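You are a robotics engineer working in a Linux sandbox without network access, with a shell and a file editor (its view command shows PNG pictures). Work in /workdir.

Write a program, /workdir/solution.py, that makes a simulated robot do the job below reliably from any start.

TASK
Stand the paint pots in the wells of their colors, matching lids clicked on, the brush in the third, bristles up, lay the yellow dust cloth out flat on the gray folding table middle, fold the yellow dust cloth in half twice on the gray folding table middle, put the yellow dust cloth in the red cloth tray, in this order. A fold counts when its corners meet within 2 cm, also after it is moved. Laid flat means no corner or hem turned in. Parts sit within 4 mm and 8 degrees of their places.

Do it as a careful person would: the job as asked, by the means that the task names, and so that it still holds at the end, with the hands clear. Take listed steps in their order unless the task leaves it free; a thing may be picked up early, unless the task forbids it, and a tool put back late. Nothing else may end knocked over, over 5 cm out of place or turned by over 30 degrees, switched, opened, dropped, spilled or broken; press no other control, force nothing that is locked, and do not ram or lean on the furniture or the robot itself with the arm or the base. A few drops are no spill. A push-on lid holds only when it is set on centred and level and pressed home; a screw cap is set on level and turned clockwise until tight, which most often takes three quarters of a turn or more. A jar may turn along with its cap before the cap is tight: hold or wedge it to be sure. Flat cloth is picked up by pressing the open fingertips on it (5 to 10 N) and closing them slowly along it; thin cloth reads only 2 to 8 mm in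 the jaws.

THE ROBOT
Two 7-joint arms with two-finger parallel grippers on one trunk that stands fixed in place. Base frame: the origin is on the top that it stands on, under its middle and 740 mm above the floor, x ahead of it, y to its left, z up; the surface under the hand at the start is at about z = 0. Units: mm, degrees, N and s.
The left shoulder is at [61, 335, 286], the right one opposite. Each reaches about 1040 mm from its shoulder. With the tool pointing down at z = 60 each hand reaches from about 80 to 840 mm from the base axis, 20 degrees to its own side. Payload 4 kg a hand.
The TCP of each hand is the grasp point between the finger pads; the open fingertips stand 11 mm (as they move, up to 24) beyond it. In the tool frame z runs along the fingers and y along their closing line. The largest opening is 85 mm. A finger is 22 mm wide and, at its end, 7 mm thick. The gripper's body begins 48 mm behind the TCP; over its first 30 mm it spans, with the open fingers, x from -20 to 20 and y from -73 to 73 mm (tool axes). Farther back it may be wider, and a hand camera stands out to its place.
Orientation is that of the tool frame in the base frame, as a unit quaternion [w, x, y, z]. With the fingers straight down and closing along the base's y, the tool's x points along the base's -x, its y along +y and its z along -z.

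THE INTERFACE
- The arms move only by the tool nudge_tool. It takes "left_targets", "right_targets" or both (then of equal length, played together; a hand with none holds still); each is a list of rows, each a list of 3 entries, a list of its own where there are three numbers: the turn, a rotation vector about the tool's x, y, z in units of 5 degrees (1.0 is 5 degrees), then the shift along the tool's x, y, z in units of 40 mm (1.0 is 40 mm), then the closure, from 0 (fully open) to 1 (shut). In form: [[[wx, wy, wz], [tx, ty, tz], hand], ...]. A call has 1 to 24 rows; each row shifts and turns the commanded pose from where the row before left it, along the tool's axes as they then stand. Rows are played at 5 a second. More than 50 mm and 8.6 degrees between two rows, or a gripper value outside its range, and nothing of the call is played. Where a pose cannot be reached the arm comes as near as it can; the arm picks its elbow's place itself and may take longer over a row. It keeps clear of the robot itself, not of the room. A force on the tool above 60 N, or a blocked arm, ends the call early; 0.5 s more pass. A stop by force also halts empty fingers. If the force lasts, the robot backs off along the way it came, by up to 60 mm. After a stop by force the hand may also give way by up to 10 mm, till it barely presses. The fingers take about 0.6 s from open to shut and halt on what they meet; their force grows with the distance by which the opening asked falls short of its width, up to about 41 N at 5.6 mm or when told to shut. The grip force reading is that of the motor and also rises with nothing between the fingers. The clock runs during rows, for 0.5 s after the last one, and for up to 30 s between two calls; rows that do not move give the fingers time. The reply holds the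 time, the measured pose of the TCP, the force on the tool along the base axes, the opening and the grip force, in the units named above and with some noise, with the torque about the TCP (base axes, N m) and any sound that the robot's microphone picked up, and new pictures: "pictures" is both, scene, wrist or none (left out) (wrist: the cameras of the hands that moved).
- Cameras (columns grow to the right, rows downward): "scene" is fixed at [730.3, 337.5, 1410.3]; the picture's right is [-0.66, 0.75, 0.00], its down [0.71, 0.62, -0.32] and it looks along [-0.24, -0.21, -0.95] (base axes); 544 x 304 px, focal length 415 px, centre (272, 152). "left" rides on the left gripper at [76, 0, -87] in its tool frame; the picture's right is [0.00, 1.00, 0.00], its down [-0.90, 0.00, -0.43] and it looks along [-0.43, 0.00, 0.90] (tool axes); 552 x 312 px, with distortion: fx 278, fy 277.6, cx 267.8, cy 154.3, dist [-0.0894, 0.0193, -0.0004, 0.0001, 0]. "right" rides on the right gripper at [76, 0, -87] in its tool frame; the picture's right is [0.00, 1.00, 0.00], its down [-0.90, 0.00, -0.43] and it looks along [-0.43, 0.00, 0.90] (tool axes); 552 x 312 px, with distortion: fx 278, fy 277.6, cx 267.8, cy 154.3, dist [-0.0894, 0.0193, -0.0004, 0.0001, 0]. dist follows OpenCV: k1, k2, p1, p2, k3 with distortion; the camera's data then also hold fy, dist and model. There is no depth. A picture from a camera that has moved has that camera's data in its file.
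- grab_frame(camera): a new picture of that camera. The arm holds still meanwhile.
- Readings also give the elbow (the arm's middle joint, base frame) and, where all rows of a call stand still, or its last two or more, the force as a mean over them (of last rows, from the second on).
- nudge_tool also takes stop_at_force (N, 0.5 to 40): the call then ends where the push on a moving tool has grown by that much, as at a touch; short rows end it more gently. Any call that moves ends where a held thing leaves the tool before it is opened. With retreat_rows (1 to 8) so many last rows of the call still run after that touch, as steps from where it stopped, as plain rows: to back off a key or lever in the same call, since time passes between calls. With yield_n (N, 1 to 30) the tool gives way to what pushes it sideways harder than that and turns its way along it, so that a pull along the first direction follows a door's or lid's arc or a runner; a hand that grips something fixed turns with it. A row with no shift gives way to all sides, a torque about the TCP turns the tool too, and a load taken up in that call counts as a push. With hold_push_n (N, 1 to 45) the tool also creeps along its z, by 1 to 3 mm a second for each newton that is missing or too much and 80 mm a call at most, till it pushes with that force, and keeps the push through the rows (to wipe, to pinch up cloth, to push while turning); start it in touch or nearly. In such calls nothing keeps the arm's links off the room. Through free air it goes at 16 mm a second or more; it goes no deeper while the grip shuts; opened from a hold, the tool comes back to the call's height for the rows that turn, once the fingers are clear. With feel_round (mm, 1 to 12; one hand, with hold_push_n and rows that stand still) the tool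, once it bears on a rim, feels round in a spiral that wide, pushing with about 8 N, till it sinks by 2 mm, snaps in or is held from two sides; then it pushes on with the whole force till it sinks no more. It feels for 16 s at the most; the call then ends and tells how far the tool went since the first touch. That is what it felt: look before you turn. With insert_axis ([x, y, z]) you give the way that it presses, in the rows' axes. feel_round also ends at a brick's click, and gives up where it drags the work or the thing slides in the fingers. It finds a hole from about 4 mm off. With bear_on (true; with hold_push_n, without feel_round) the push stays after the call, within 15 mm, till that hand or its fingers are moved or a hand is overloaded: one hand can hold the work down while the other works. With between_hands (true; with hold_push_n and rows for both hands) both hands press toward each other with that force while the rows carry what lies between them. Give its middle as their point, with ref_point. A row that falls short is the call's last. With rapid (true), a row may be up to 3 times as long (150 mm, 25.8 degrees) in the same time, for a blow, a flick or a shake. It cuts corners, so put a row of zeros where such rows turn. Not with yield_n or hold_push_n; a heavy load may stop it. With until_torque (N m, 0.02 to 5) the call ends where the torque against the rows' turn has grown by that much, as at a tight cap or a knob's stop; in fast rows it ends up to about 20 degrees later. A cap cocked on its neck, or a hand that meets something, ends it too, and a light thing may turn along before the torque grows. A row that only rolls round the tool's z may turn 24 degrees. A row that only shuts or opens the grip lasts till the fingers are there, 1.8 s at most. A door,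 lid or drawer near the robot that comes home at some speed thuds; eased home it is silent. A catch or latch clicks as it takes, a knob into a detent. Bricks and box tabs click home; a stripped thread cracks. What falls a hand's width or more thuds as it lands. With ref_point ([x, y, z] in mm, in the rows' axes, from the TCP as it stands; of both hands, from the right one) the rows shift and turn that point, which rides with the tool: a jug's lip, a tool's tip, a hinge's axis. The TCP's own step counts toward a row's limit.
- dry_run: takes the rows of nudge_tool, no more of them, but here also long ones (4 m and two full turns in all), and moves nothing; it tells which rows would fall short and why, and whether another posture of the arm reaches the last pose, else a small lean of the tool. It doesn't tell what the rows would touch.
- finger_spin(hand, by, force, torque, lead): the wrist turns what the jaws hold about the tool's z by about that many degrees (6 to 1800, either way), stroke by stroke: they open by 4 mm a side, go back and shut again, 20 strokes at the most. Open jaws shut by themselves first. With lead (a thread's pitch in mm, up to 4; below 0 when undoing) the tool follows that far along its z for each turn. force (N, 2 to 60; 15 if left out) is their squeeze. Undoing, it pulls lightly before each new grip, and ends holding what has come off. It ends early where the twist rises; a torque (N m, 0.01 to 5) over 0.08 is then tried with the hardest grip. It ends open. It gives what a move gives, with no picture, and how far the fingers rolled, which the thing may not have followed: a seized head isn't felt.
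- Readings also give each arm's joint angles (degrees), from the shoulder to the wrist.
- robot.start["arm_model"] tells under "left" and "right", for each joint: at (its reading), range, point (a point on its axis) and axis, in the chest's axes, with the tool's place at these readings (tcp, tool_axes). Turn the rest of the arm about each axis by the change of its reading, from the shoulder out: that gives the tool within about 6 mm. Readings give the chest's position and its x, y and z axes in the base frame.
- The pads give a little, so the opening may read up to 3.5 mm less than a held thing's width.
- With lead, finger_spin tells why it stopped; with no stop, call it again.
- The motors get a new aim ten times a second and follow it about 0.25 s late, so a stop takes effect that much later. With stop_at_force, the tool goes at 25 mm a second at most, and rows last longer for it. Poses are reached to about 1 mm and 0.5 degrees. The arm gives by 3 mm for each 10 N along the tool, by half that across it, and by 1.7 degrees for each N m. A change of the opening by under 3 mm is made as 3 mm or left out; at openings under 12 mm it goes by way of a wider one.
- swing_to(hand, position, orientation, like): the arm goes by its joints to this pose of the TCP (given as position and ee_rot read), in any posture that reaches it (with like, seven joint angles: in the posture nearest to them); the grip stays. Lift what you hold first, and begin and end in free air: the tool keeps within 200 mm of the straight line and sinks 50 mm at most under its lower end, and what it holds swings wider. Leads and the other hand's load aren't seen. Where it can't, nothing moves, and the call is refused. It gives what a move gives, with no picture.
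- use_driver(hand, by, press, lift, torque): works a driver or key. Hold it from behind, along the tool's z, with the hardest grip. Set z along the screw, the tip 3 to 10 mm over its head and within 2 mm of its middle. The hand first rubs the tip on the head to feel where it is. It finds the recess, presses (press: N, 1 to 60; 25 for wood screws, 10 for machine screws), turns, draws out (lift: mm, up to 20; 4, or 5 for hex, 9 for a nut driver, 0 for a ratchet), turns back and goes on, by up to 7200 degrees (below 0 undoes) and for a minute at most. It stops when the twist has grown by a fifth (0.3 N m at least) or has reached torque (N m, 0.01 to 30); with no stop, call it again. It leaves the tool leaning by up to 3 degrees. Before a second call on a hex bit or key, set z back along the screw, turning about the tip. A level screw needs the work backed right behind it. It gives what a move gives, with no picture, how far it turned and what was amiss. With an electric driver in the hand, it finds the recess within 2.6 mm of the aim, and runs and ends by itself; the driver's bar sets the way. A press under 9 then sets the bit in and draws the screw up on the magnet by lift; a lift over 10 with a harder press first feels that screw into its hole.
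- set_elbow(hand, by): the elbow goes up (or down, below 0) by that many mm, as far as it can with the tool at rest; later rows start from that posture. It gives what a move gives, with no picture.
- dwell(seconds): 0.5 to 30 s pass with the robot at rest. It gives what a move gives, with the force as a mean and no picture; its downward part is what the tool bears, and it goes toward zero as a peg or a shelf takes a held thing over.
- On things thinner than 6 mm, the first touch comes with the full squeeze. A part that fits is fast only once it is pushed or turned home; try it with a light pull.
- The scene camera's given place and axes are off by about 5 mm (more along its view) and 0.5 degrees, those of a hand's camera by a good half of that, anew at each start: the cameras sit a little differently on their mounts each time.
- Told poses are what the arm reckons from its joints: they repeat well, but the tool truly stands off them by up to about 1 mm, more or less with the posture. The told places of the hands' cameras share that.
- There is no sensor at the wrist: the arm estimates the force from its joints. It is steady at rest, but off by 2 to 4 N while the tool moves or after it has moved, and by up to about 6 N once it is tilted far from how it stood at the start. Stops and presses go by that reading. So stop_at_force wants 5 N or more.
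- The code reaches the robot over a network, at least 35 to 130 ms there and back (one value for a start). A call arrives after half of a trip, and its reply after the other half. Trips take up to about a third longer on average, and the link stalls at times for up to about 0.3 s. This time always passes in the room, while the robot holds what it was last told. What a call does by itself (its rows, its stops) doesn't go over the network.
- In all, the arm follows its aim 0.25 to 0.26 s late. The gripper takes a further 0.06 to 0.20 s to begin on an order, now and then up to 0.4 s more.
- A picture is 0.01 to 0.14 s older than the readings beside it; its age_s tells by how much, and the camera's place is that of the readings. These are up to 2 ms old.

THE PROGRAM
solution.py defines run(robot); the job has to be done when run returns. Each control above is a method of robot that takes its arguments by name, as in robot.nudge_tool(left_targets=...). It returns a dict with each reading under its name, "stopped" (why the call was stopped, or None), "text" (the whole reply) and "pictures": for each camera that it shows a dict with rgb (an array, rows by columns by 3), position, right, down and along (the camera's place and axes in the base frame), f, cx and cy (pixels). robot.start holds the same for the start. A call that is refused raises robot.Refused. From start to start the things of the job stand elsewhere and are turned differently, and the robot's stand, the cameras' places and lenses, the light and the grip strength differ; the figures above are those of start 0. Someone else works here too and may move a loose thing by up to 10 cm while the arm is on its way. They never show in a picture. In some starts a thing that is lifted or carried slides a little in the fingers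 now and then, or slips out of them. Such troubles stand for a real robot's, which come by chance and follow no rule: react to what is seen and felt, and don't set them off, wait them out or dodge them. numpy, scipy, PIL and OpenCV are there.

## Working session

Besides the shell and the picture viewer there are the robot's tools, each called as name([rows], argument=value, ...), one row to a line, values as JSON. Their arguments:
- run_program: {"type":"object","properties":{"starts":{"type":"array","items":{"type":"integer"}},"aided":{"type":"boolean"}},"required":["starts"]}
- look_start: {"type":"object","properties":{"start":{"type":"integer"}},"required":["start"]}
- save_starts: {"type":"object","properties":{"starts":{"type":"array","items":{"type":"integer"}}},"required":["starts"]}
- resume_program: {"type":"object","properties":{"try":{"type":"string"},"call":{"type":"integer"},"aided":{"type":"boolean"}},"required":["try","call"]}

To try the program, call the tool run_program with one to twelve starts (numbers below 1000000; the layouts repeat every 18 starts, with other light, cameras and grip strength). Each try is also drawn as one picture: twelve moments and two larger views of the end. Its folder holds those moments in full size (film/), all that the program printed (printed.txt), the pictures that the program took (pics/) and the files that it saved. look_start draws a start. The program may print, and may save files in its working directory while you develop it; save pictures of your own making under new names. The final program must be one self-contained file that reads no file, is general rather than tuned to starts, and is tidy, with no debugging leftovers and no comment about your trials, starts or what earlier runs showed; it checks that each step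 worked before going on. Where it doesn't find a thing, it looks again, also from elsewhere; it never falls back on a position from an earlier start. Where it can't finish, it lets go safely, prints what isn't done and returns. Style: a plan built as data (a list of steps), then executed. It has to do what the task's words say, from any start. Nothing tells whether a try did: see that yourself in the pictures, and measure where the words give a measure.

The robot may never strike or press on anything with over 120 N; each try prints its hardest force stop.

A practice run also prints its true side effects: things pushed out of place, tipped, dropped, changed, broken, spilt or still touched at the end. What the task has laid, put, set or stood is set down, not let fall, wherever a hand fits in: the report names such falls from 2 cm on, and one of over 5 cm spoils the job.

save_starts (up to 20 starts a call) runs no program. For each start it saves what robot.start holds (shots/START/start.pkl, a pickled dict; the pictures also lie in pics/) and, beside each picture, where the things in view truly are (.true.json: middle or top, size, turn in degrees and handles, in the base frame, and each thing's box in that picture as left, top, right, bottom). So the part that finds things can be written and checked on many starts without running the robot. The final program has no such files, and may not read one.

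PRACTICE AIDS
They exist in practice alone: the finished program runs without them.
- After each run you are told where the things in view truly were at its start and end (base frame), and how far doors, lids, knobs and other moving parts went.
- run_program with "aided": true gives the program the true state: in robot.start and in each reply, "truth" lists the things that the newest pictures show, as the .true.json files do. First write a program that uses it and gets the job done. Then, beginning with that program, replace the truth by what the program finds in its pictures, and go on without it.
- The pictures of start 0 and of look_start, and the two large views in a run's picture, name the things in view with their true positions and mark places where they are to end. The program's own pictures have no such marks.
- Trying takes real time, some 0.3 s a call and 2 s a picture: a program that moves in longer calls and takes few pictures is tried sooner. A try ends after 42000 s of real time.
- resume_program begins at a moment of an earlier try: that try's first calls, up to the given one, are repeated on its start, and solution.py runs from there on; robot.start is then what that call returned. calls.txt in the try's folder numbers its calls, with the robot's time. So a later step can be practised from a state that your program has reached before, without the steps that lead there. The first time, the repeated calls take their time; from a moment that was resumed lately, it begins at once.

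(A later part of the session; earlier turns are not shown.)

```bash
cd /workdir && cat src/h_work.py
```

```text
# ---------------------------------------------------------------- the steps with the cloth
# A folded cloth's corners are kept in one order. Folded once: the open corner and the crease's end on the side that
# is turned over next, then the crease's other end and the other open corner. Folded twice, they end with the four
# corners that meet.

HALF, QUARTER = np.array([270.0, 163.0]), np.array([163.0, 135.0])


def ordered(quad, like):
    """The corners of a four-sided figure in the order of those of a like one."""
    orders = [np.roll(quad[::step], shift, 0) for step in (1, -1) for shift in range(4)]
    return min(orders, key=lambda order: ((order - order.mean(0) - like + like.mean(0)) ** 2).sum())


class ClothWork:
    """Spreading, folding and stowing the cloth; each step ends with a look at what it has done."""
    BIAS, SCOOPS, OVER, TURN_LEAN, SWEEP = (-2.0, 3.0), (44, 41, 46), 3.0, 40.0, "lean"
    OVERHANG, FACE_LEAN, TRAY_LEAN = 30.0, 70.0, 25.0

    def __init__(self, scene):
        self.scene, self.body, self.handler = scene, scene.body, ClothHandler(scene)
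        self.near, self.corners, self.first_fold = None, None, None
        self.random = np.random.default_rng(0)

    def see(self, height, yaw=0.0, z=2.0):
        """The cloth from above, whole if it can be had; it is sought all over the table if need be."""
        body, scene = self.body, self.scene
        if rows_between(body.right.aim, body.rest_pose(body.right)) > 0.5:
            body.travel({body.right: body.rest_pose(body.right)})
        spots, sheet = [spot[0] for spot in SURVEY + FURTHER], None
        for attempt in range(len(spots)):
            view = scene.look(self.near, height, yaw, ahead=0.17 * height)
            try:
                sheet = Sheet(view, self.near, z=z)
            except Trouble:
                self.near, height = np.array(spots[attempt], float), 500
                continue
            self.near = sheet.centre
            if sheet.whole or attempt >= 3:
                return sheet
            height, yaw = min(height + 50, 560), (30, -30, 60)[attempt]
        raise Trouble("the cloth was not found")

    # ------------------------------------------------------------ spreading

    def corner_holds(self, sheet, luck):
        """Ways to hang the cloth by one corner or two, the most promising first."""
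        holds, corners = [], sheet.corners()[:5]
        grips = {corner: Grip(corner.xy + heading(corner.inward) * 20, corner.inward, 40, 20) for corner in corners}
        for a, b in itertools.combinations(corners, 2):
            gap, hem = apart(a.xy, b.xy), abs(wrap(a.index - b.index, len(sheet.outline)))
            side, other = CLOTH if gap > 285 else CLOTH[::-1]
            if 110 < gap < CLOTH[0] + 12 and not sheet.folded:
                worth = math.sqrt(a.trust * b.trust) * (1.0 if hem < side + 25 else 0.3)
                holds.append((worth, Hold([grips[a], grips[b]], side - 30, other - 24, 14, side,
                                          bearing(sheet.centre - (a.xy + b.xy) / 2),
                                          after=lambda corners: self.handler.ease(self.fold_hold(corners).grips))))
        for corner in corners:
            holds.append((0.02 + 0.08 * corner.trust,
                          Hold([grips[corner]], 0, math.hypot(*CLOTH) - 30, 20, 200, corner.inward, stray=3)))
        return [hold for _, hold in sorted(holds, key=lambda pair: -pair[0] * self.random.uniform(luck, 1))]

    def spread(self, sheet, luck):
        """Lifts the cloth and lays it down anew; gives the places at which it was pinched, as it now lies."""
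        for hold in self.corner_holds(sheet, luck):
            plan = self.handler.plan(hold)
            if plan:
                if self.handler.lay(plan):
                    self.near = plan[3].mean(0)
                return plan[3][:2]
        raise Trouble("no corner of the cloth can be reached")

    def lay_flat(self):
        scene = self.scene
        scene.heap, pinched = [], ()
        self.near = scene.middle + (40, -30) if self.near is None else self.near
        scene.tray.find(scene.look(scene.tray.xy, 400, -20, ahead=60))
        for attempt in range(10):
            sheet = self.see(520 if attempt else 430)
            if sheet.fits(CLOTH, 0.9, 14, 22):
                quad = sheet.quad()
                for corner in {min(range(4), key=lambda i: apart(quad[i], xy)) for xy in pinched}:
                    outward = unit(unit(quad[corner] - quad[corner - 1]) + unit(quad[corner] - quad[corner - 3]))
                    self.handler.pat([quad[corner] - outward * 24], outward)
                sheet = self.see(520) if len(pinched) else sheet
                if sheet.fits(CLOTH, 0.94, 10, 14) and self.handler.outside(sheet.quad()) < 0.3:
                    self.first_fold = self.handler.plan(self.fold_hold(sheet.quad()))
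                    if self.first_fold:
                        return
            pinched = self.spread(sheet, 1.0 if attempt < 2 else 0.3)
        raise Trouble("the cloth does not come to lie flat")

    # ------------------------------------------------------------ folding

    def fold_hold(self, corners):
        """The hold by the middles of the long sides."""
        corners = np.roll(corners, -int(apart(corners[1], corners[2]) > apart(corners[0], corners[1])), 0)
        a, b = corners[:2].mean(0), corners[2:].mean(0)
        line = unit(b - a)
        return Hold([Grip(xy, bearing(line) + 90, 40) for xy in (a + line * 12, b - line * 12)],
                    apart(a, b) - 26, CLOTH[0] / 2 - 20, 12, CLOTH[1], lean=-35, bias=self.BIAS, straight=3,
                    after=lambda half: self.turn_over(half[[3, 0, 1, 2]] - (12, 0), self.SCOOPS[0])[0])

    def fold_once(self):
        if not self.handler.lay(self.first_fold):
            raise Trouble("the middles of the cloth's sides could not be taken")
        self.check_half(self.first_fold[3][[3, 0, 1, 2]])

    def check_half(self, corners):
        self.near = corners.mean(0)
        sheet = self.see(380)
        self.corners = ordered(sheet.quad(), corners)
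        if not sheet.fits(HALF, 0.9, 13, 20):
            raise Trouble("the first fold is not true")

    def turn_over(self, corners, depth):
        """The best way to scoop up one end and lay it on the other: (cost, the pinch, each hand's keys)."""
        along = unit(corners[1] - corners[0])
        onward = across(along) * np.sign((corners[3] - corners[0]) @ across(along))
        insets = np.array([along * 14, -along * 14])
        grips = [Grip(xy + onward * (depth / 2 - 5), bearing(onward), depth + 10, height=2.5, scoop=True, upright=6)
                 for xy in corners[:2] + insets]
        goals = corners[[3, 2]] + insets - onward * (depth - self.OVER)
        arc = ((0.12, 36), (0.32, 68), (0.55, 80), (0.78, 58), (0.94, 30), (1, 20), (1.16, 36))
        wishes = np.outer([0.15, -0.1, -0.45, -0.8, -1, -1, -1], onward * self.TURN_LEAN)
        best = (math.inf, None, None)
        for cost, taken in self.handler.pinches(grips):
            keys = {hand: np.array([pose(grip.held + (goal - grip.held) * share, z, low[3], opening=0) for share, z in arc])
                    for (hand, (grip, low)), goal in zip(taken.items(), goals)}
            for hand, leans in easy_leans({hand: way[:, :3] for hand, way in keys.items()}, wishes).items():
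                keys[hand][:, 4:6] = leans
                keys[hand] = np.vstack([taken[hand][1], by_tips(keys[hand])])
            cost += self.body.rate({hand: way[None] for hand, way in keys.items()})[0]
            best = min(best, (cost, taken, keys), key=lambda option: option[0])
        if 4 < best[0] < 10 * FORBIDDEN:
            cost, keys = self.body.polish(best[2], np.array([0, 0.02, 0.02, 0.02, 0.02, 0.05, 0.2, 0.1]))
            best = (cost + 1, best[1], keys)
        return best

    def pat_end(self, corners, depths, height):
        """Presses flat what the fingers have creased at the two corners of an end: the first two of these."""
        along, outward = unit(corners[1] - corners[0]), unit(corners[0] - corners[3])
        for corner, inset in ((corners[0], along * 13), (corners[1], -along * 13)):
            self.handler.pat([corner + inset - outward * depth for depth in depths], outward, height)

    def scoop(self):
        """Takes both layers of one end in the two hands; gives their keys for the fold and the depth of the pinch."""
        body = self.body
        for depth in self.SCOOPS:
            cost, taken, keys = self.turn_over(self.corners, depth)
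            if cost >= FORBIDDEN:
                goal = rectangle((max(self.scene.middle[0] + 50, 260), self.scene.middle[1] - 30), 0, *HALF[::-1])[[3, 0, 1, 2]]
                self.handler.drag(self.corners, goal)
                self.check_half(goal)
                continue
            held = self.handler.pinch(taken, keys)
            if held[0] > 4.2 and held[1] > 3.0 and held.max() < 10.5:
                return keys, depth
            body.play_out(Path(*taken).up(-20, speed=60))
            body.play_out(Path(*taken).to(*[moved(way[0], dz=5) for way in keys.values()], rows=5).up(60))
            self.pat_end(self.corners, (30, 14), 3)
            self.check_half(self.corners)
        raise Trouble("both layers of the cloth's end could not be taken")

    def fold_again(self):
        body = self.body
        keys, depth = self.scoop()
        hands, half = list(keys), self.corners
        onward = heading(bearing(half[2:].mean(0) - half[:2].mean(0)))
        body.play_out(Path(*hands).through([keys[hand][1:5] for hand in hands], 110)
                      .through([keys[hand][5:7] for hand in hands], 70).wait(1))
        if self.SWEEP == "lean":
            body.play_out(Path(*hands).to(*[moved(hand.aim, dz=max(0, 29 * math.sin(math.radians(abs(hand.aim[4:6] @ onward))) - 11),
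                                                  opening=44) for hand in hands], rows=3).wait(2))
            path = Path(*hands).to(*[moved(hand.aim, onward * (depth + 5), 12) for hand in hands], speed=70)
        else:
            body.play_out(Path(*hands).grip(36, 3).wait(2))
            path = Path(*hands).to(*[tip_pose(tip_of(hand.aim)[:2] + onward * 8, 13, hand.aim[3],
                                              hand.aim[4:6] - onward * (hand.aim[4:6] @ onward), 36) for hand in hands], speed=70)
            path.to(*[moved(p, onward * (depth + 12)) for p in path.ends()], speed=70)
        body.play_out(path.up(40, speed=110).up(70))
        quarter = np.array([(half[0] + half[3]) / 2, (half[1] + half[2]) / 2, half[2], half[3]])
        self.near = quarter.mean(0)
        quarter = ordered(self.see(260, z=3).quad(), quarter)
        self.pat_end(quarter[::-1], (38, 22, 8), 5)
        sheet = self.see(260, z=3)
        self.corners = ordered(sheet.quad(), quarter)
        if not sheet.fits(QUARTER, 0.88, 16, 20):
            raise Trouble("the second fold is not true")

    # ------------------------------------------------------------ into the tray

    def slide_to_edge(self):
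        """Slides the folded cloth till the corners that meet stand out over the table's left edge."""
        edge, shape = self.scene.middle[1] + HALF_TABLE[1], self.corners - self.corners[3]
        shape = spun(shape, 120 - bearing(-shape[1]))
        for short in (14, 0, 0, 0):
            goal = shape + (400, edge + self.OVERHANG - short)
            self.handler.drag(self.corners, goal)
            self.near = goal.mean(0)
            quad = ordered(self.see(260, 30, 3).quad(), goal)
            self.corners = spun(shape - shape[1], bearing(quad[0] - quad[1] + quad[3] - quad[2])
                                - bearing(shape[0] - shape[1] + shape[3] - shape[2])) + quad[1]
            if abs(self.corners[3, 1] - edge - self.OVERHANG) < 4:
                return
        raise Trouble("the cloth did not come to the table's edge")

    def tray_flight(self):
        """The hand's keys from the grip on the corners that meet, over the table and down into the tray."""
        tray, corners, hand = self.scene.tray, self.corners, self.body.left
        outward = unit(corners[3] - corners[1])
        facing, edge = bearing(outward), self.scene.middle[1] + HALF_TABLE[1]
        grip = corners[3] - outward * (corners[3, 1] - edge - 11 * abs(outward[0]) - 4) / outward[1]
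        drop, slant = apart(grip, corners[1]), wrap(facing - bearing(corners[3] - corners[2]))
        ways, costs = [], []
        for turn, side, hanging, landing in itertools.product(range(4), (-90, 90), (20, 32, 44), (self.TRAY_LEAN, 16)):
            yaw = tray.yaw + 90 * turn
            course = facing + wrap(yaw + slant - facing)
            ahead, slack = heading(course), (np.roll(tray.INSIDE, turn) - QUARTER) / 2
            end = tray.xy + ahead * (drop - math.hypot(*QUARTER) / 2) \
                - spun((slack - np.minimum(20, slack)) * np.sign(heading(slant)), yaw)
            rise = ((0, 4, self.FACE_LEAN), (5, 50, self.FACE_LEAN - 15), (50, 160, 40), (110, drop + 125, 20))
            glide = ((drop + 26, drop + 125, hanging), (drop + 26, drop + 50, hanging), (drop - 6, drop + 2, hanging),
                     (drop / 2 - 16, drop / 2 + 4, (hanging + landing) / 2), (18, 38, landing), (0, 12, landing))
            ways.append([tip_pose(grip - outward * back, z, facing + side, -outward * lean) for back, z, lean in rise]
                        + [tip_pose(end - ahead * back, z, course + side, -ahead * lean) for back, z, lean in glide])
            costs.append(abs(hanging - 30) / 20 + (self.TRAY_LEAN - landing) / 2 + turn % 2)
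        costs = self.body.rate({hand: np.array(ways)}) + costs
        if costs.min() >= FORBIDDEN:
            raise Trouble("no way into the tray")
        return np.array(ways[np.argmin(costs)]), outward

    def stow(self):
        body, hand, tray = self.body, self.body.left, self.scene.tray
        tray.find(self.scene.look(tray.xy, 400, -20, ahead=60))
        self.slide_to_edge()
        keys, outward = self.tray_flight()
        beside = moved(keys[0], outward * 55, opening=70)
        body.travel({hand: moved(beside, dz=135)})
        body.play_out(Path(hand).to(beside).to(moved(keys[0], opening=70), speed=70).wait(1))
        body.play_out(Path(hand).grip(14, 4).grip(0).wait(2))
        if hand.opening < 2.5:
            body.play_out(Path(hand).grip(70, 3).to(beside, speed=70).up(135))
            raise Trouble("the fingers missed the folded cloth")
        body.play_out(Path(hand).through([keys[1:3]], 110).through([keys[3:5]], 190).through([keys[5:6]], 120).wait(5))
        body.play_out(Path(hand).through([keys[6:8]], 130).through([keys[8:]], 80).wait(1))
        axes, loose = axes_of(hand.aim), moved(hand.aim, opening=32)
        loose[:3] += axes[:, 1] * np.sign(axes[2, 1]) * 14
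        body.play_out(Path(hand).to(loose, rows=3).wait(2))
        body.play_out(Path(hand).to(loose - np.r_[axes[:, 2] * 45, np.zeros(4)], speed=70).up(90))
        self.near = tray.xy
        quad = self.see(280, -20, tray.FLOOR + 3).quad()
        i = int(np.argmin([apart(corner, tip_of(keys[-1])) for corner in quad]))
        outward = unit(quad[i] - quad[i - 2])
        self.handler.pat([quad[i] - outward * depth for depth in (44, 28, 14)], outward, tray.FLOOR + 5)
        sheet = self.see(280, -20, tray.FLOOR + 3)
        if not sheet.fits(QUARTER, 0.85, 18, 25):
            raise Trouble("the cloth does not lie folded in the tray")
```

```bash
cd /workdir && cat src/a_core.py src/b_plan.py
```

```text
import contextlib
import dataclasses
import functools
import itertools
import math
import re

import cv2
import numpy as np
from scipy import ndimage, optimize
from scipy.spatial.transform import Rotation

FULL_OPEN = 85.0
CAMERA_TILT = 25.5
CAMERA_PLACE = np.array([76.0, 0.0, -87.0])
WRIST_TO_TCP = 309.5
GIVE = 0.3                      # mm that the arm gives along the tool for each newton


class Trouble(Exception):
    """A step cannot go on as planned."""


# ---------------------------------------------------------------- geometry
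# A hand's pose is seven numbers: x, y, z of the TCP, the heading of the tool's x (the camera's side),
# the lean of the fingers toward the base's x and y, in degrees, and the opening.

def unit(v):
    v = np.asarray(v, float)
    return v / max(np.linalg.norm(v), 1e-9)


def apart(a, b):
    return float(np.linalg.norm(np.asarray(a)[:2] - np.asarray(b)[:2]))


def heading(degrees):
    return np.array([math.cos(math.radians(degrees)), math.sin(math.radians(degrees))])


def bearing(v):
    return math.degrees(math.atan2(v[1], v[0]))


def wrap(degrees, period=360.0):
    return (degrees + period / 2) % period - period / 2


def across(v):
    return np.array([-v[1], v[0]])


def spun(v, degrees):
    """Vectors in the plane, turned anticlockwise."""
    c, s = heading(degrees)
    return np.asarray(v, float) @ np.array([[c, s], [-s, c]])


def pose(xy, z, yaw, lean=(0.0, 0.0), opening=FULL_OPEN):
    return np.array([xy[0], xy[1], z, yaw, lean[0], lean[1], opening], float)


def axes_of(p):
    """The tool's axes, as columns, for one pose or an array of poses."""
    flat = np.radians(np.reshape(p, (-1, 7))[:, 3:6])
    zero = np.zeros(len(flat))
    c, s = np.cos(flat[:, 0]), np.sin(flat[:, 0])
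    upright = np.stack([c, s, zero, s, -c, zero, zero, zero, zero - 1], 1).reshape(-1, 3, 3)
    lean = Rotation.from_rotvec(np.c_[flat[:, 2], -flat[:, 1], zero]).as_matrix()
    return (lean @ upright).reshape(np.shape(p)[:-1] + (3, 3))


def pose_of(position, axes, near_yaw, opening):
    z = axes[:, 2]
    lean = unit(z[:2]) * math.degrees(math.acos(np.clip(-z[2], -1, 1)))
    upright = Rotation.from_rotvec([-lean[1], lean[0], 0.0], degrees=True).as_matrix() @ axes
    return pose(position, position[2], near_yaw + wrap(bearing(upright[:, 0]) - near_yaw), lean, opening)


def moved(p, dxy=(0.0, 0.0), dz=0.0, opening=None):
    p = p + np.array([dxy[0], dxy[1], dz, 0, 0, 0, 0.0])
    if opening is not None:
        p[6] = opening
    return p


def tip_reach(opening):
    """How far the fingertips stand beyond the TCP at this opening."""
    return 24.0 - 0.935 * (56.94 - np.sqrt(57.15 ** 2 - (opening / 2 - 4.9) ** 2))


def tip_pose(xy, z, yaw, lean=(0.0, 0.0), opening=0.0):
    """The pose that puts the middle between the fingertips at this place."""
    return by_tips(pose(xy, z, yaw, lean, opening))


def by_tips(poses):
    """Poses given by the place of the fingertips, as poses of the TCP."""
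    poses = np.array(poses)
    poses[..., :3] -= axes_of(poses)[..., 2] * tip_reach(poses[..., 6, None])
    return poses


def tip_of(p):
    return p[:3] + axes_of(p)[:, 2] * tip_reach(p[6])


def view_pose(xy, height, yaw, tilt=CAMERA_TILT, opening=FULL_OPEN):
    """The pose whose camera looks at this place from this height: straight down at the full tilt."""
    p = pose(np.asarray(xy)[:2] + heading(yaw) * height * math.tan(math.radians(CAMERA_TILT - tilt)),
             height, yaw, heading(yaw) * tilt, opening)
    p[:3] -= axes_of(p) @ CAMERA_PLACE
    return p


def rows_between(a, b, step=45.0, angle=8.0):
    d = b - a
    tilt, lean = math.hypot(d[4], d[5]), max(math.hypot(a[4], a[5]), math.hypot(b[4], b[5]))
    return max(np.linalg.norm(d[:3]) / step, math.hypot(abs(d[3]) + tilt * lean / 120, tilt) / angle)


# ---------------------------------------------------------------- the arms

class Kinematics:
    """An arm's joints, worked for many postures at once."""

    def __init__(self, model, chest, chest_axes, sign):
        frame = np.array(chest_axes, float).T
        self.sign = sign
        self.rest = np.radians(model["at"])
        self.limits = np.array(model["range"], float)
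        self.points = np.array(model["point"]) @ frame.T + chest
        self.axes = np.array([unit(a) for a in model["axis"]]) @ frame.T
        self.skews = np.array([np.cross(np.eye(3), a) for a in self.axes])
        self.tcp = frame @ model["tcp"] + chest
        self.tool = Rotation.from_matrix(frame @ np.array(model["tool_axes"]).T).as_matrix()
        self.foot, self.shoulder = self.points[0], self.points[1]
        self.upper = np.linalg.norm(self.points[3] - self.points[1])
        self.fore = np.linalg.norm(self.points[5] - self.points[3])

    def forward(self, q):
        """For each posture: the TCP, the tool's axes, and each joint's point and axis."""
        rot, shift = np.tile(np.eye(3), (len(q), 1, 1)), np.zeros((len(q), 3))
        points, axes = np.empty((len(q), 7, 3)), np.empty((len(q), 7, 3))
        for i, skew in enumerate(self.skews):
            points[:, i], axes[:, i] = rot @ self.points[i] + shift, rot @ self.axes[i]
            angle = (q[:, i] - self.rest[i])[:, None, None]
            rot = rot @ (np.eye(3) + np.sin(angle) * skew + (1 - np.cos(angle)) * (skew @ skew))
            shift = points[:, i] - rot @ self.points[i]
        return rot @ self.tcp + shift, rot @ self.tool, points, axes

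    def follow(self, q, poses, rounds=3):
        """The postures that the least joint motion reaches, their joints' points, and the misses in mm."""
        goal, q = axes_of(poses), q.copy()
        for left in range(rounds, -1, -1):
            tcp, tool, points, axes = self.forward(q)
            twist = np.cross(tool, goal, axis=1).sum(2) / 2
            miss = np.c_[poses[:, :3] - tcp, 200 * twist]
            size = np.linalg.norm(miss, axis=1)
            if not left or size.max() < 1:
                return q, points, size
            jac = np.concatenate([np.cross(axes, tcp[:, None] - points), 200 * axes], 2)
            miss *= np.minimum(1, 120 / np.maximum(size, 1e-6))[:, None]
            q += (jac @ np.linalg.solve(jac.transpose(0, 2, 1) @ jac + 60 * np.eye(6), miss[..., None]))[..., 0]

    def upright(self, poses):
        """The postures with the elbow up that reach these poses."""
        z = axes_of(poses)[:, :, 2]
        arm = poses[:, :3] - WRIST_TO_TCP * z - self.shoulder
        span = np.clip(np.linalg.norm(arm, axis=1), abs(self.upper - self.fore) + 1, self.upper + self.fore - 1)
        azimuth = np.arctan2(arm[:, 1], arm[:, 0])
        lift = np.arctan2(np.hypot(arm[:, 0], arm[:, 1]), arm[:, 2]) - np.arccos(
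            (self.upper ** 2 + span ** 2 - self.fore ** 2) / (2 * self.upper * span))
        bend = np.arccos((span ** 2 - self.upper ** 2 - self.fore ** 2) / (2 * self.upper * self.fore))
        pitch = np.arctan2(z[:, 0] * np.cos(azimuth) + z[:, 1] * np.sin(azimuth), z[:, 2]) % (2 * np.pi)
        roll = -self.sign * (np.radians(poses[:, 3]) - azimuth)
        q = np.c_[-self.sign * azimuth, lift, 0 * lift, bend, 0 * lift, pitch - lift - bend, roll]
        return self.follow(q, poses, 12)[0]


class Hand:
    """One arm: its model, its newest readings and the pose that it was last told."""

    def __init__(self, side, start):
        self.side = side
        self.sign = 1 if side == "left" else -1
        self.model = Kinematics(start["arm_model"][side], np.array(start["chest position"]), start["chest axes"],
                                self.sign)
        self.read(start)
        self.aim = moved(self.pose, opening=FULL_OPEN)

    def read(self, reply):
        def get(name):
            return np.array(reply[f"{self.side}_{name}"], float)

        w, x, y, z = get("ee_rot")
        self.joints = np.radians(get("joint angles"))
        self.force = get("wrist_force")
        self.opening = float(get("gripper_width"))
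        rolled = self.joints.copy()
        rolled[[4, 6]] = 0
        axes = self.model.forward(rolled[None])[3][0]
        yaw = wrap(bearing(axes[5]) - 90) - self.sign * math.degrees(
            self.joints[6] + self.joints[4] * math.cos(self.joints[5]))
        self.pose = pose_of(get("position"), Rotation.from_quat([x, y, z, w]).as_matrix(), yaw, self.opening)

    def outward(self, xy):
        """The heading from the shoulder to this place: the middle of the wrist's range there."""
        return bearing(np.asarray(xy)[:2] - self.model.shoulder[:2])

    def yaws(self, xy, yaw, period=180.0):
        """The headings, whole periods from this one, that lie in the wrist's range at this place."""
        middle = self.outward(xy)
        first = middle + wrap(yaw - middle, period)
        count = int(180 / period) + 1
        return [first + k * period for k in range(-count, count + 1) if abs(first + k * period - middle) < 165]


class Path:
    """Rows for one hand or both, gathered before they are played."""

    def __init__(self, *hands):
        self.hands = hands
        self.rows = {hand: [hand.aim] for hand in hands}

    def ends(self):
        return [self.rows[hand][-1] for hand in self.hands]

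    def to(self, *goals, speed=220.0, rows=1):
        """Straight on to one pose for each hand, at most at this speed in mm/s."""
        count = max([rows] + [math.ceil(rows_between(a, b, speed / 5) - 1e-6) for a, b in zip(self.ends(), goals)])
        for hand, start, goal in zip(self.hands, self.ends(), goals):
            self.rows[hand] += [start + (goal - start) * i / count for i in range(1, count + 1)]
        return self

    def through(self, keys, speed=220.0):
        """On through a list of poses for each hand, without halting at them."""
        keys = np.array([np.vstack([start, way]) for start, way in zip(self.ends(), keys)])
        legs = [max(rows_between(a, b, speed / 5) for a, b in zip(keys[:, i], keys[:, i + 1])) + 1e-6
                for i in range(keys.shape[1] - 1)]
        marks = np.r_[0, np.cumsum(legs)]
        times = np.linspace(0, marks[-1], math.ceil(marks[-1]) + 1)[1:]
        for hand, way in zip(self.hands, keys):
            self.rows[hand] += list(np.array([np.interp(times, marks, column) for column in way.T]).T)
        return self

    def up(self, dz, **how):
        return self.to(*[moved(p, dz=dz) for p in self.ends()], **how)

    def grip(self, opening, rows=1):
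        return self.to(*[moved(p, opening=opening) for p in self.ends()], rows=rows)

    def wait(self, rows):
        return self.to(*self.ends(), rows=rows)


# ---------------------------------------------------------------- rehearsing a motion

FORBIDDEN = 100.0               # the cost from which a way is not gone
SAFE_HEIGHT = 130.0             # fingertips this high pass over all that stands on the table

# Balls that cover the hand, in the tool's axes: x, y when shut, y gained for each mm of opening, z, radius.
FINGER_BALLS = np.array([(x, s * y, s * 0.5, z, r) for s in (-1, 1) for x, y, z, r in (
    (-6, 3, -5, 5), (6, 3, -5, 5), (-5, 5, -18, 7), (5, 5, -18, 7), (0, 9, -32, 11), (0, 16, -48, 15))])
PALM_BALLS = np.array([(0, -41, -0.14, -68, 22), (0, 41, 0.14, -68, 22), (0, 0, 0, -75, 28), (0, 0, 0, -115, 44),
                       (0, 0, 0, -160, 46), (0, 0, 0, -210, 46), (0, 0, 0, -260, 48), (0, 0, 0, -310, 54),
                       (78, 0, 0, -97, 33), (45, 0, 0, -120, 30)])
HAND_BALLS = np.vstack([FINGER_BALLS, PALM_BALLS])
COLUMN_HEIGHTS = np.arange(30.0, 300, 50)
BALL_RADII = np.r_[HAND_BALLS[:, 4], [48.0] * 4, [54.0] * 6, [52.0] * len(COLUMN_HEIGHTS)]
OUTER = slice(0, len(HAND_BALLS))
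COARSE = np.r_[4, 10, len(FINGER_BALLS):len(BALL_RADII)]
COARSE_RADII = BALL_RADII[COARSE] + np.r_[18, 18, [0] * (len(COARSE) - 2)]
# The robot's own middle: its foot, the plate on it, the mast and the head.
TRUNK_BALLS = np.array([(0, 0, 15, 54), (45, 0, 98, 36), (0, 0, 98, 40), (-50, 0, 98, 40), (-100, 0, 98, 45)]
                       + [(-0.27 * z, 0, 100 + z, 32) for z in range(40, 800, 45)] + [(-220, 0, 950, 130)], float)


def hand_balls(poses):
    opening = poses[..., 6, None]
    z = HAND_BALLS[:, 3] + (np.arange(len(HAND_BALLS)) < len(FINGER_BALLS)) * tip_reach(opening)
    local = np.stack([HAND_BALLS[:, 0] + 0 * z, HAND_BALLS[:, 1] + HAND_BALLS[:, 2] * opening, z], -1)
    return poses[..., None, :3] + local @ np.swapaxes(axes_of(poses), -1, -2)


def arm_balls(model, poses, points):
    shoulder, elbow, wrist = (points[..., i, None, :] for i in (1, 3, 5))
    column = np.c_[np.tile(model.foot[:2], (len(COLUMN_HEIGHTS), 1)), COLUMN_HEIGHTS]
    return np.concatenate([hand_balls(poses),
                           wrist + (elbow - wrist) * np.linspace(0.2, 0.8, 4)[:, None],
                           elbow + (shoulder - elbow) * np.linspace(0, 0.85, 6)[:, None],
                           np.broadcast_to(column, poses.shape[:-1] + column.shape)], -2)


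def gap_between(a, a_radii, b, b_radii):
    """The least gap between two sets of balls, over all leading axes."""
    square = (a ** 2).sum(-1)[..., :, None] + (b ** 2).sum(-1)[..., None, :] - 2 * a @ np.swapaxes(b, -1, -2)
    return (np.sqrt(np.maximum(square, 0)) - a_radii[:, None] - b_radii).min((-1, -2))


def block(a, b, radius, height):
    """Something that stands on the table: a line in the plane, a radius round it, and its height."""
    return np.array([a[0], a[1], b[0], b[1], radius, height], float)


def table_top(left_edge):
    return block((-1e4, left_edge - 1e5), (1e4, left_edge - 1e5), 1e5, 0)


def plan_gap(xy, blocks):
    """How far each point lies from each block's outline, seen from above."""
    start, line = blocks[:, :2], blocks[:, 2:4] - blocks[:, :2]
    offset = np.asarray(xy)[..., None, :2] - start
    along = np.clip((offset * line).sum(-1) / np.maximum((line ** 2).sum(-1), 1e-9), 0, 1)
    return np.linalg.norm(offset - along[..., None] * line, axis=-1) - blocks[:, 4]


def block_gap(balls, radii, blocks):
    if not len(blocks):
        return np.full(balls.shape[:-2], 1e3)
    blocks = np.array(blocks)
    side, above = plan_gap(balls, blocks), balls[..., 2, None] - blocks[:, 5]
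    gap = np.hypot(np.maximum(side, 0), np.maximum(above, 0)) + np.minimum(np.maximum(side, above), 0)
    return (gap - radii[:, None]).min((-1, -2))


def squeeze(margin, hard, easy):
    """A cost that is nothing with an easy margin, 1 at the hard limit and forbidding beyond it."""
    short = np.maximum(easy - margin, 0) / (easy - hard)
    return np.where(margin < hard, FORBIDDEN * short, short ** 2)


LEANS = np.array([[(x, y) for y in range(-40, 41, 8)] for x in range(-32, 33, 8)], float)


def lean_strains(hand, tips, leans):
    """How hard it comes to the arm to have its fingertips at each place with each of that place's leans."""
    angle = np.radians(np.linalg.norm(leans, axis=-1, keepdims=True))
    back = np.concatenate([-np.radians(leans) * np.sinc(angle / np.pi), np.cos(angle)], -1)
    arm = tips[:, None, None] + back * (WRIST_TO_TCP + 24) - hand.model.shoulder
    span, aside = np.linalg.norm(arm, axis=-1), np.linalg.norm(arm[..., :2], axis=-1)
    trunk = gap_between(tips[:, None, None, None] + back[..., None, :] * np.array([[110.0], [220.0], [330.0]]),
                        np.full(3, 52.0), TRUNK_BALLS[:9, :3], TRUNK_BALLS[:9, 3])
    return sum((np.maximum(short, 0) / scale) ** 2 for short, scale in (
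        (280 - span, 14), (span - 695, 14), (190 - aside, 40), (35 - trunk, 12), (angle[..., 0] - 0.72, 0.03)))


def easy_leans(tips, wishes):
    """For each hand and place of its fingertips, a lean near the wished one that keeps the arm at ease.

    Hands that are near each other splay apart, and lean alike along the line between them."""
    first, last = (tips[hand][:, :2] for hand in (list(tips)[0], list(tips)[-1]))
    span = np.linalg.norm(last - first, axis=1)[:, None, None, None]
    line = np.where(span > 1, (last - first)[:, None, None] / np.maximum(span, 1), [1.0, 0.0])
    grid = LEANS[..., :1] * line + LEANS[..., 1:] * line[..., ::-1] * [-1, 1]
    costs, splays = {}, {}
    for hand, side in zip(tips, (1, -1)):
        splays[hand] = line * side * np.clip((160 - span) / 6, 0, 12) * (span > 1)
        costs[hand] = lean_strains(hand, tips[hand], grid + splays[hand]) \
            + ((grid - wishes[:, None, None]) ** 2).sum(-1) / 15 ** 2
    shared = sum(cost.min(2, keepdims=True) for cost in costs.values())
    leans = {}
    for hand, cost in costs.items():
        cost = np.where(span[..., 0] < 200, cost - cost.min(2, keepdims=True) + shared, cost)
        weight = np.exp(-4 * (cost - cost.min((1, 2), keepdims=True)))[..., None]
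        leans[hand] = (weight * grid).sum((1, 2)) / weight.sum((1, 2)) + splays[hand][:, 0, 0]
    return leans


class Rehearsal:
    """Ways that one hand might go, each a list of key poses, tried on the arm's model."""

    def __init__(self, hand, ways, blocks, from_here=False, steps=3, leaving=False):
        self.ways = np.array(ways)
        model = hand.model
        share = np.arange(1, steps + 1)[:, None] / steps
        legs = self.ways[:, :-1, None] + np.diff(self.ways, axis=1)[:, :, None] * share
        poses = np.concatenate([self.ways[:, :1], legs.reshape(len(ways), -1, 7)], 1)
        q = np.tile(hand.joints, (len(ways), 1)) if from_here else model.upright(poses[:, 0])
        joints, points, misses = [], [], []
        poses = poses[:, int(leaving):]
        for i in range(poses.shape[1]):
            q, at, miss = model.follow(q, poses[:, i], 6)
            joints.append(q), points.append(at), misses.append(miss)
        self.joints = np.degrees(np.stack(joints, 1))
        balls = arm_balls(model, poses, np.stack(points, 1))
        self.balls = balls[:, :, COARSE]
        room = np.minimum(self.joints - model.limits[:, 0], model.limits[:, 1] - self.joints).min(1)
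        own = len(BALL_RADII) - len(COLUMN_HEIGHTS) - 1
        self.parts = {
            "reach": squeeze(-np.max(misses, 0), -6.0, -2.0),
            "joints": squeeze(room, np.array([8, 8, 8, 2.5, 8, 3, 7]), np.array([40, 30, 60, 14, 50, 15, 35])).sum(1),
            "trunk": squeeze(gap_between(self.balls, COARSE_RADII, TRUNK_BALLS[:, :3], TRUNK_BALLS[:, 3]).min(1), 8, 35),
            "column": squeeze(gap_between(balls[:, :, OUTER], BALL_RADII[OUTER], balls[:, :, own:],
                                          BALL_RADII[own:]).min(1), 15, 45),
            "things": 3 * squeeze(block_gap(balls[:, :, OUTER], BALL_RADII[OUTER], blocks[1:]).min(1), 1.5, 14),
            "table": squeeze(block_gap(balls[:, :, len(FINGER_BALLS):own], BALL_RADII[len(FINGER_BALLS):own],
                                       blocks[:1]).min(1), 6, 20)}
        self.cost = sum(self.parts.values())

    def clear_of(self, balls):
        return squeeze(gap_between(self.balls, COARSE_RADII, balls, COARSE_RADII).min(1), 10, 45)


class Body:
    """The robot's controls."""

    def __init__(self, robot):
        self.robot = robot
        self.left, self.right = self.hands = [Hand(side, robot.start) for side in ("left", "right")]
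        self.reply = robot.start
        self.heard, self.row_reached = "", 0
        self.table = table_top(1e4)
        self.things = lambda: []

    def blocks(self):
        """The table's top and then all that stands on it."""
        return [self.table] + self.things()

    def other(self, hand):
        return self.right if hand is self.left else self.left

    def take(self, reply):
        self.reply = reply
        self.heard += reply["text"]
        for hand in self.hands:
            hand.read(reply)
        return reply["stopped"]

    @staticmethod
    def row(a, b):
        axes = axes_of(a)
        spin = Rotation.from_matrix(axes.T @ axes_of(b)).as_rotvec(degrees=True) / 5
        return [spin.tolist(), (axes.T @ (b[:3] - a[:3]) / 40).tolist(), float(np.clip(1 - b[6] / FULL_OPEN, 0, 1))]

    def play(self, path, **options):
        """Plays a path; tells why it stopped early, or None."""
        count = len(path.rows[path.hands[0]]) - 1
        for first in range(0, count, 24):
            rows = {hand: path.rows[hand][first:first + 25] for hand in path.hands}
            targets = {hand.side + "_targets": [self.row(a, b) for a, b in zip(poses, poses[1:])]
                       for hand, poses in rows.items()}
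            stopped = self.take(self.robot.nudge_tool(**targets, **options))
            for hand, poses in rows.items():
                hand.aim = poses[-1]
                if stopped or "hold_push_n" in options or rows_between(hand.aim, hand.pose, 1.6, 1.0) > 1:
                    down = axes_of(hand.pose)[:, 2]
                    load = -float(hand.force @ down)
                    hand.aim = moved(hand.pose, opening=hand.aim[6])
                    hand.aim[:3] += down * GIVE * (load if load > 4 and not stopped else 0)
            if stopped:
                row = re.search(r"row (\d+)", stopped)
                self.row_reached = min(count, first + (int(row.group(1)) if row else 24))
                return stopped
        return None

    def play_out(self, path):
        """Plays a path to its end, also where the cloth leaves a hand on the way; tells whether it did leave."""
        stopped, left = self.play(path), False
        while stopped:
            if "left the tool" not in stopped:
                raise Trouble(f"the way is barred: {stopped}")
            rest = [path.rows[hand][self.row_reached:] for hand in path.hands]
            path, left = Path(*path.hands).through(rest, 130), True
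            stopped = self.play(path)
        return left

    def rate(self, ways, from_here=False, blocks=None):
        """The cost of each way. Where both hands have ways, those of the same number are gone together."""
        blocks = self.blocks() if blocks is None else blocks
        trials = [Rehearsal(hand, some, blocks, from_here) for hand, some in ways.items()]
        return sum(trial.cost for trial in trials) + (2 * trials[0].clear_of(trials[1].balls) if trials[1:] else 0)

    def polish(self, ways, stiffness, rounds=5, count=36):
        """Searches at random for leans that make these ways easier; the fingertips keep their places.

        For each key, the stiffness is the cost of ten degrees; the first key keeps its lean. Gives the cost and the ways."""
        random = np.random.default_rng(0)
        tips = {hand: np.array([np.r_[tip_of(p), p[3:]] for p in way]) for hand, way in ways.items()}
        places = np.linspace(0, 4, len(stiffness))[:, None]
        blend = np.maximum(0, 1 - abs(places - np.arange(1, 5)))
        blend[1:, 0] = np.maximum(blend[1:, 0], places[1:, 0] < 1)
        best, spread = np.zeros((len(ways), 4, 2)), 9.0
        for _ in range(rounds):
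            shape = (count,) + best.shape
            draws = best + spread * (random.normal(size=shape) * 0.6 + random.normal(size=(count, 1, 4, 2)) * 0.7) \
                * (random.random((count, 1, 4, 1)) < 0.7)
            draws[0] = best
            offsets = np.zeros((count, len(ways), len(stiffness), 7))
            offsets[..., 4:6] = blend @ draws
            tried = {hand: by_tips(keys + offsets[:, i]) for i, (hand, keys) in enumerate(tips.items())}
            costs = self.rate(tried) + ((offsets / 10) ** 2).sum((1, 3)) @ stiffness
            i = np.argmin(costs)
            best, spread = draws[i], spread * (0.9 if costs[i] > FORBIDDEN else 0.6)
        return float(costs[i]), {hand: keys[i] for hand, keys in tried.items()}

    def swing(self, hand, goal):
        """Goes by the joints to this pose, with the elbow up; tells what hindered it, or None."""
        x, y, z, w = Rotation.from_matrix(axes_of(goal)).as_quat()
        like = np.degrees(hand.model.upright(goal[None])[0])
        try:
            stopped = self.take(self.robot.swing_to(hand=hand.side, position=goal[:3].tolist(),
                                                    orientation=[w, x, y, z], like=like.tolist()))
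        except self.robot.Refused as refusal:
            return str(refusal)
        hand.aim = moved(hand.pose, opening=hand.aim[6])
        return stopped

    def right_elbow(self, hand):
        """Brings an elbow that has drifted sideways back up."""
        if abs(math.degrees(hand.joints[2])) > 22:
            with contextlib.suppress(self.robot.Refused):
                self.take(self.robot.set_elbow(hand=hand.side, by=150))

    def rest_pose(self, hand):
        return pose((350, 430), 260, 0, opening=hand.aim[6]) if hand is self.left else \
            pose((290, -270), 260, 20, opening=hand.aim[6])

    def routes(self, hand, goal):
        """Ways of five keys from where the hand is to the goal: at once, early or late, over the top or by the side."""
        start, rest = hand.aim, self.rest_pose(hand)
        quarters = [start + (goal - start) * i / 4 for i in range(5)]
        bow = np.outer([0, 0.8, 1, 0.8, 0], np.eye(7)[2] * 90)
        out = np.outer([0, 0.8, 1, 0.8, 0], np.r_[heading(hand.outward(quarters[2])) * 110, np.zeros(5)])
        rest[3] = quarters[2][3]
        ways = np.array([quarters, quarters + bow, quarters + out, quarters + out + bow,
                         [start, quarters[2], goal, goal, goal], [start, start, start, quarters[2], goal],
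                         [start, rest, rest, rest, goal], [start, rest, goal, goal, goal]])
        lengths = [sum(rows_between(a, b) for a, b in zip(way, way[1:])) for way in ways]
        return ways, np.array(lengths) / 25 + [0, 0.1, 0.1, 0.2, 0.3, 0.3, 0.3, 0.3]

    def best_route(self, goals):
        """The best routes of the left and the right hand to their goals, and their cost."""
        routes = [self.routes(hand, goals[hand]) for hand in self.hands]
        trials = [Rehearsal(hand, ways, self.blocks(), True, leaving=True) for hand, (ways, _) in zip(self.hands, routes)]
        left, right = (trial.cost + (trial.joints[:, -1, 2] / 60) ** 2 + extra for trial, (_, extra) in zip(trials, routes))
        gaps = gap_between(trials[0].balls[:, None], COARSE_RADII, trials[1].balls[None], COARSE_RADII)
        total = left[:, None] + right + 2 * squeeze(gaps[:, :, 1:].min(2), 8, 45)
        i, j = np.unravel_index(np.argmin(total), total.shape)
        return (routes[0][0][i], routes[1][0][j]), float(total[i, j])

    def travel(self, goals):
        """Takes the hands through free air to these poses; a hand with no goal gives way if it must."""
        low = [hand for hand in goals if tip_of(hand.aim)[2] < SAFE_HEIGHT - 25 and apart(hand.aim, goals[hand]) > 40]
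        if low:
            self.play(Path(*low).to(*[moved(hand.aim, dz=SAFE_HEIGHT - tip_of(hand.aim)[2]) for hand in low]))
        ways, cost = self.best_route({hand: goals.get(hand, hand.aim) for hand in self.hands})
        if len(goals) == 1 and cost > 2:
            aside = self.best_route({hand: goals.get(hand, self.rest_pose(hand)) for hand in self.hands})
            ways, cost = min((ways, cost), (aside[0], aside[1] + 0.5), key=lambda choice: choice[1])
        if cost < FORBIDDEN:
            moving = {hand: way for hand, way in zip(self.hands, ways) if hand in goals or np.ptp(way, axis=0).any()}
            stopped = self.play(Path(*moving).through(moving.values()))
        else:
            stopped = self.swing_round(goals)
        if stopped:
            raise Trouble(f"the way is barred: {stopped}")
        for hand in goals:
            self.right_elbow(hand)

    def swing_round(self, goals):
        """Reaches the goals by the joints and by way of the rest poses, where no straight route serves."""
        for hand in sorted(self.hands, key=lambda hand: -hand.sign * hand.aim[1]):
            if rows_between(hand.aim, self.rest_pose(hand)) > 0.5:
                self.swing(hand, self.rest_pose(hand))
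        ways, cost = self.best_route({hand: goals.get(hand, hand.aim) for hand in self.hands})
        if cost < FORBIDDEN:
            return self.play(Path(*self.hands).through(ways))
        for hand, goal in goals.items():
            stopped = self.swing(hand, moved(goal, dz=max(0.0, SAFE_HEIGHT + 30 - tip_of(goal)[2])))
            if stopped:
                return stopped
        return self.play(Path(*goals).to(*goals.values()))
```

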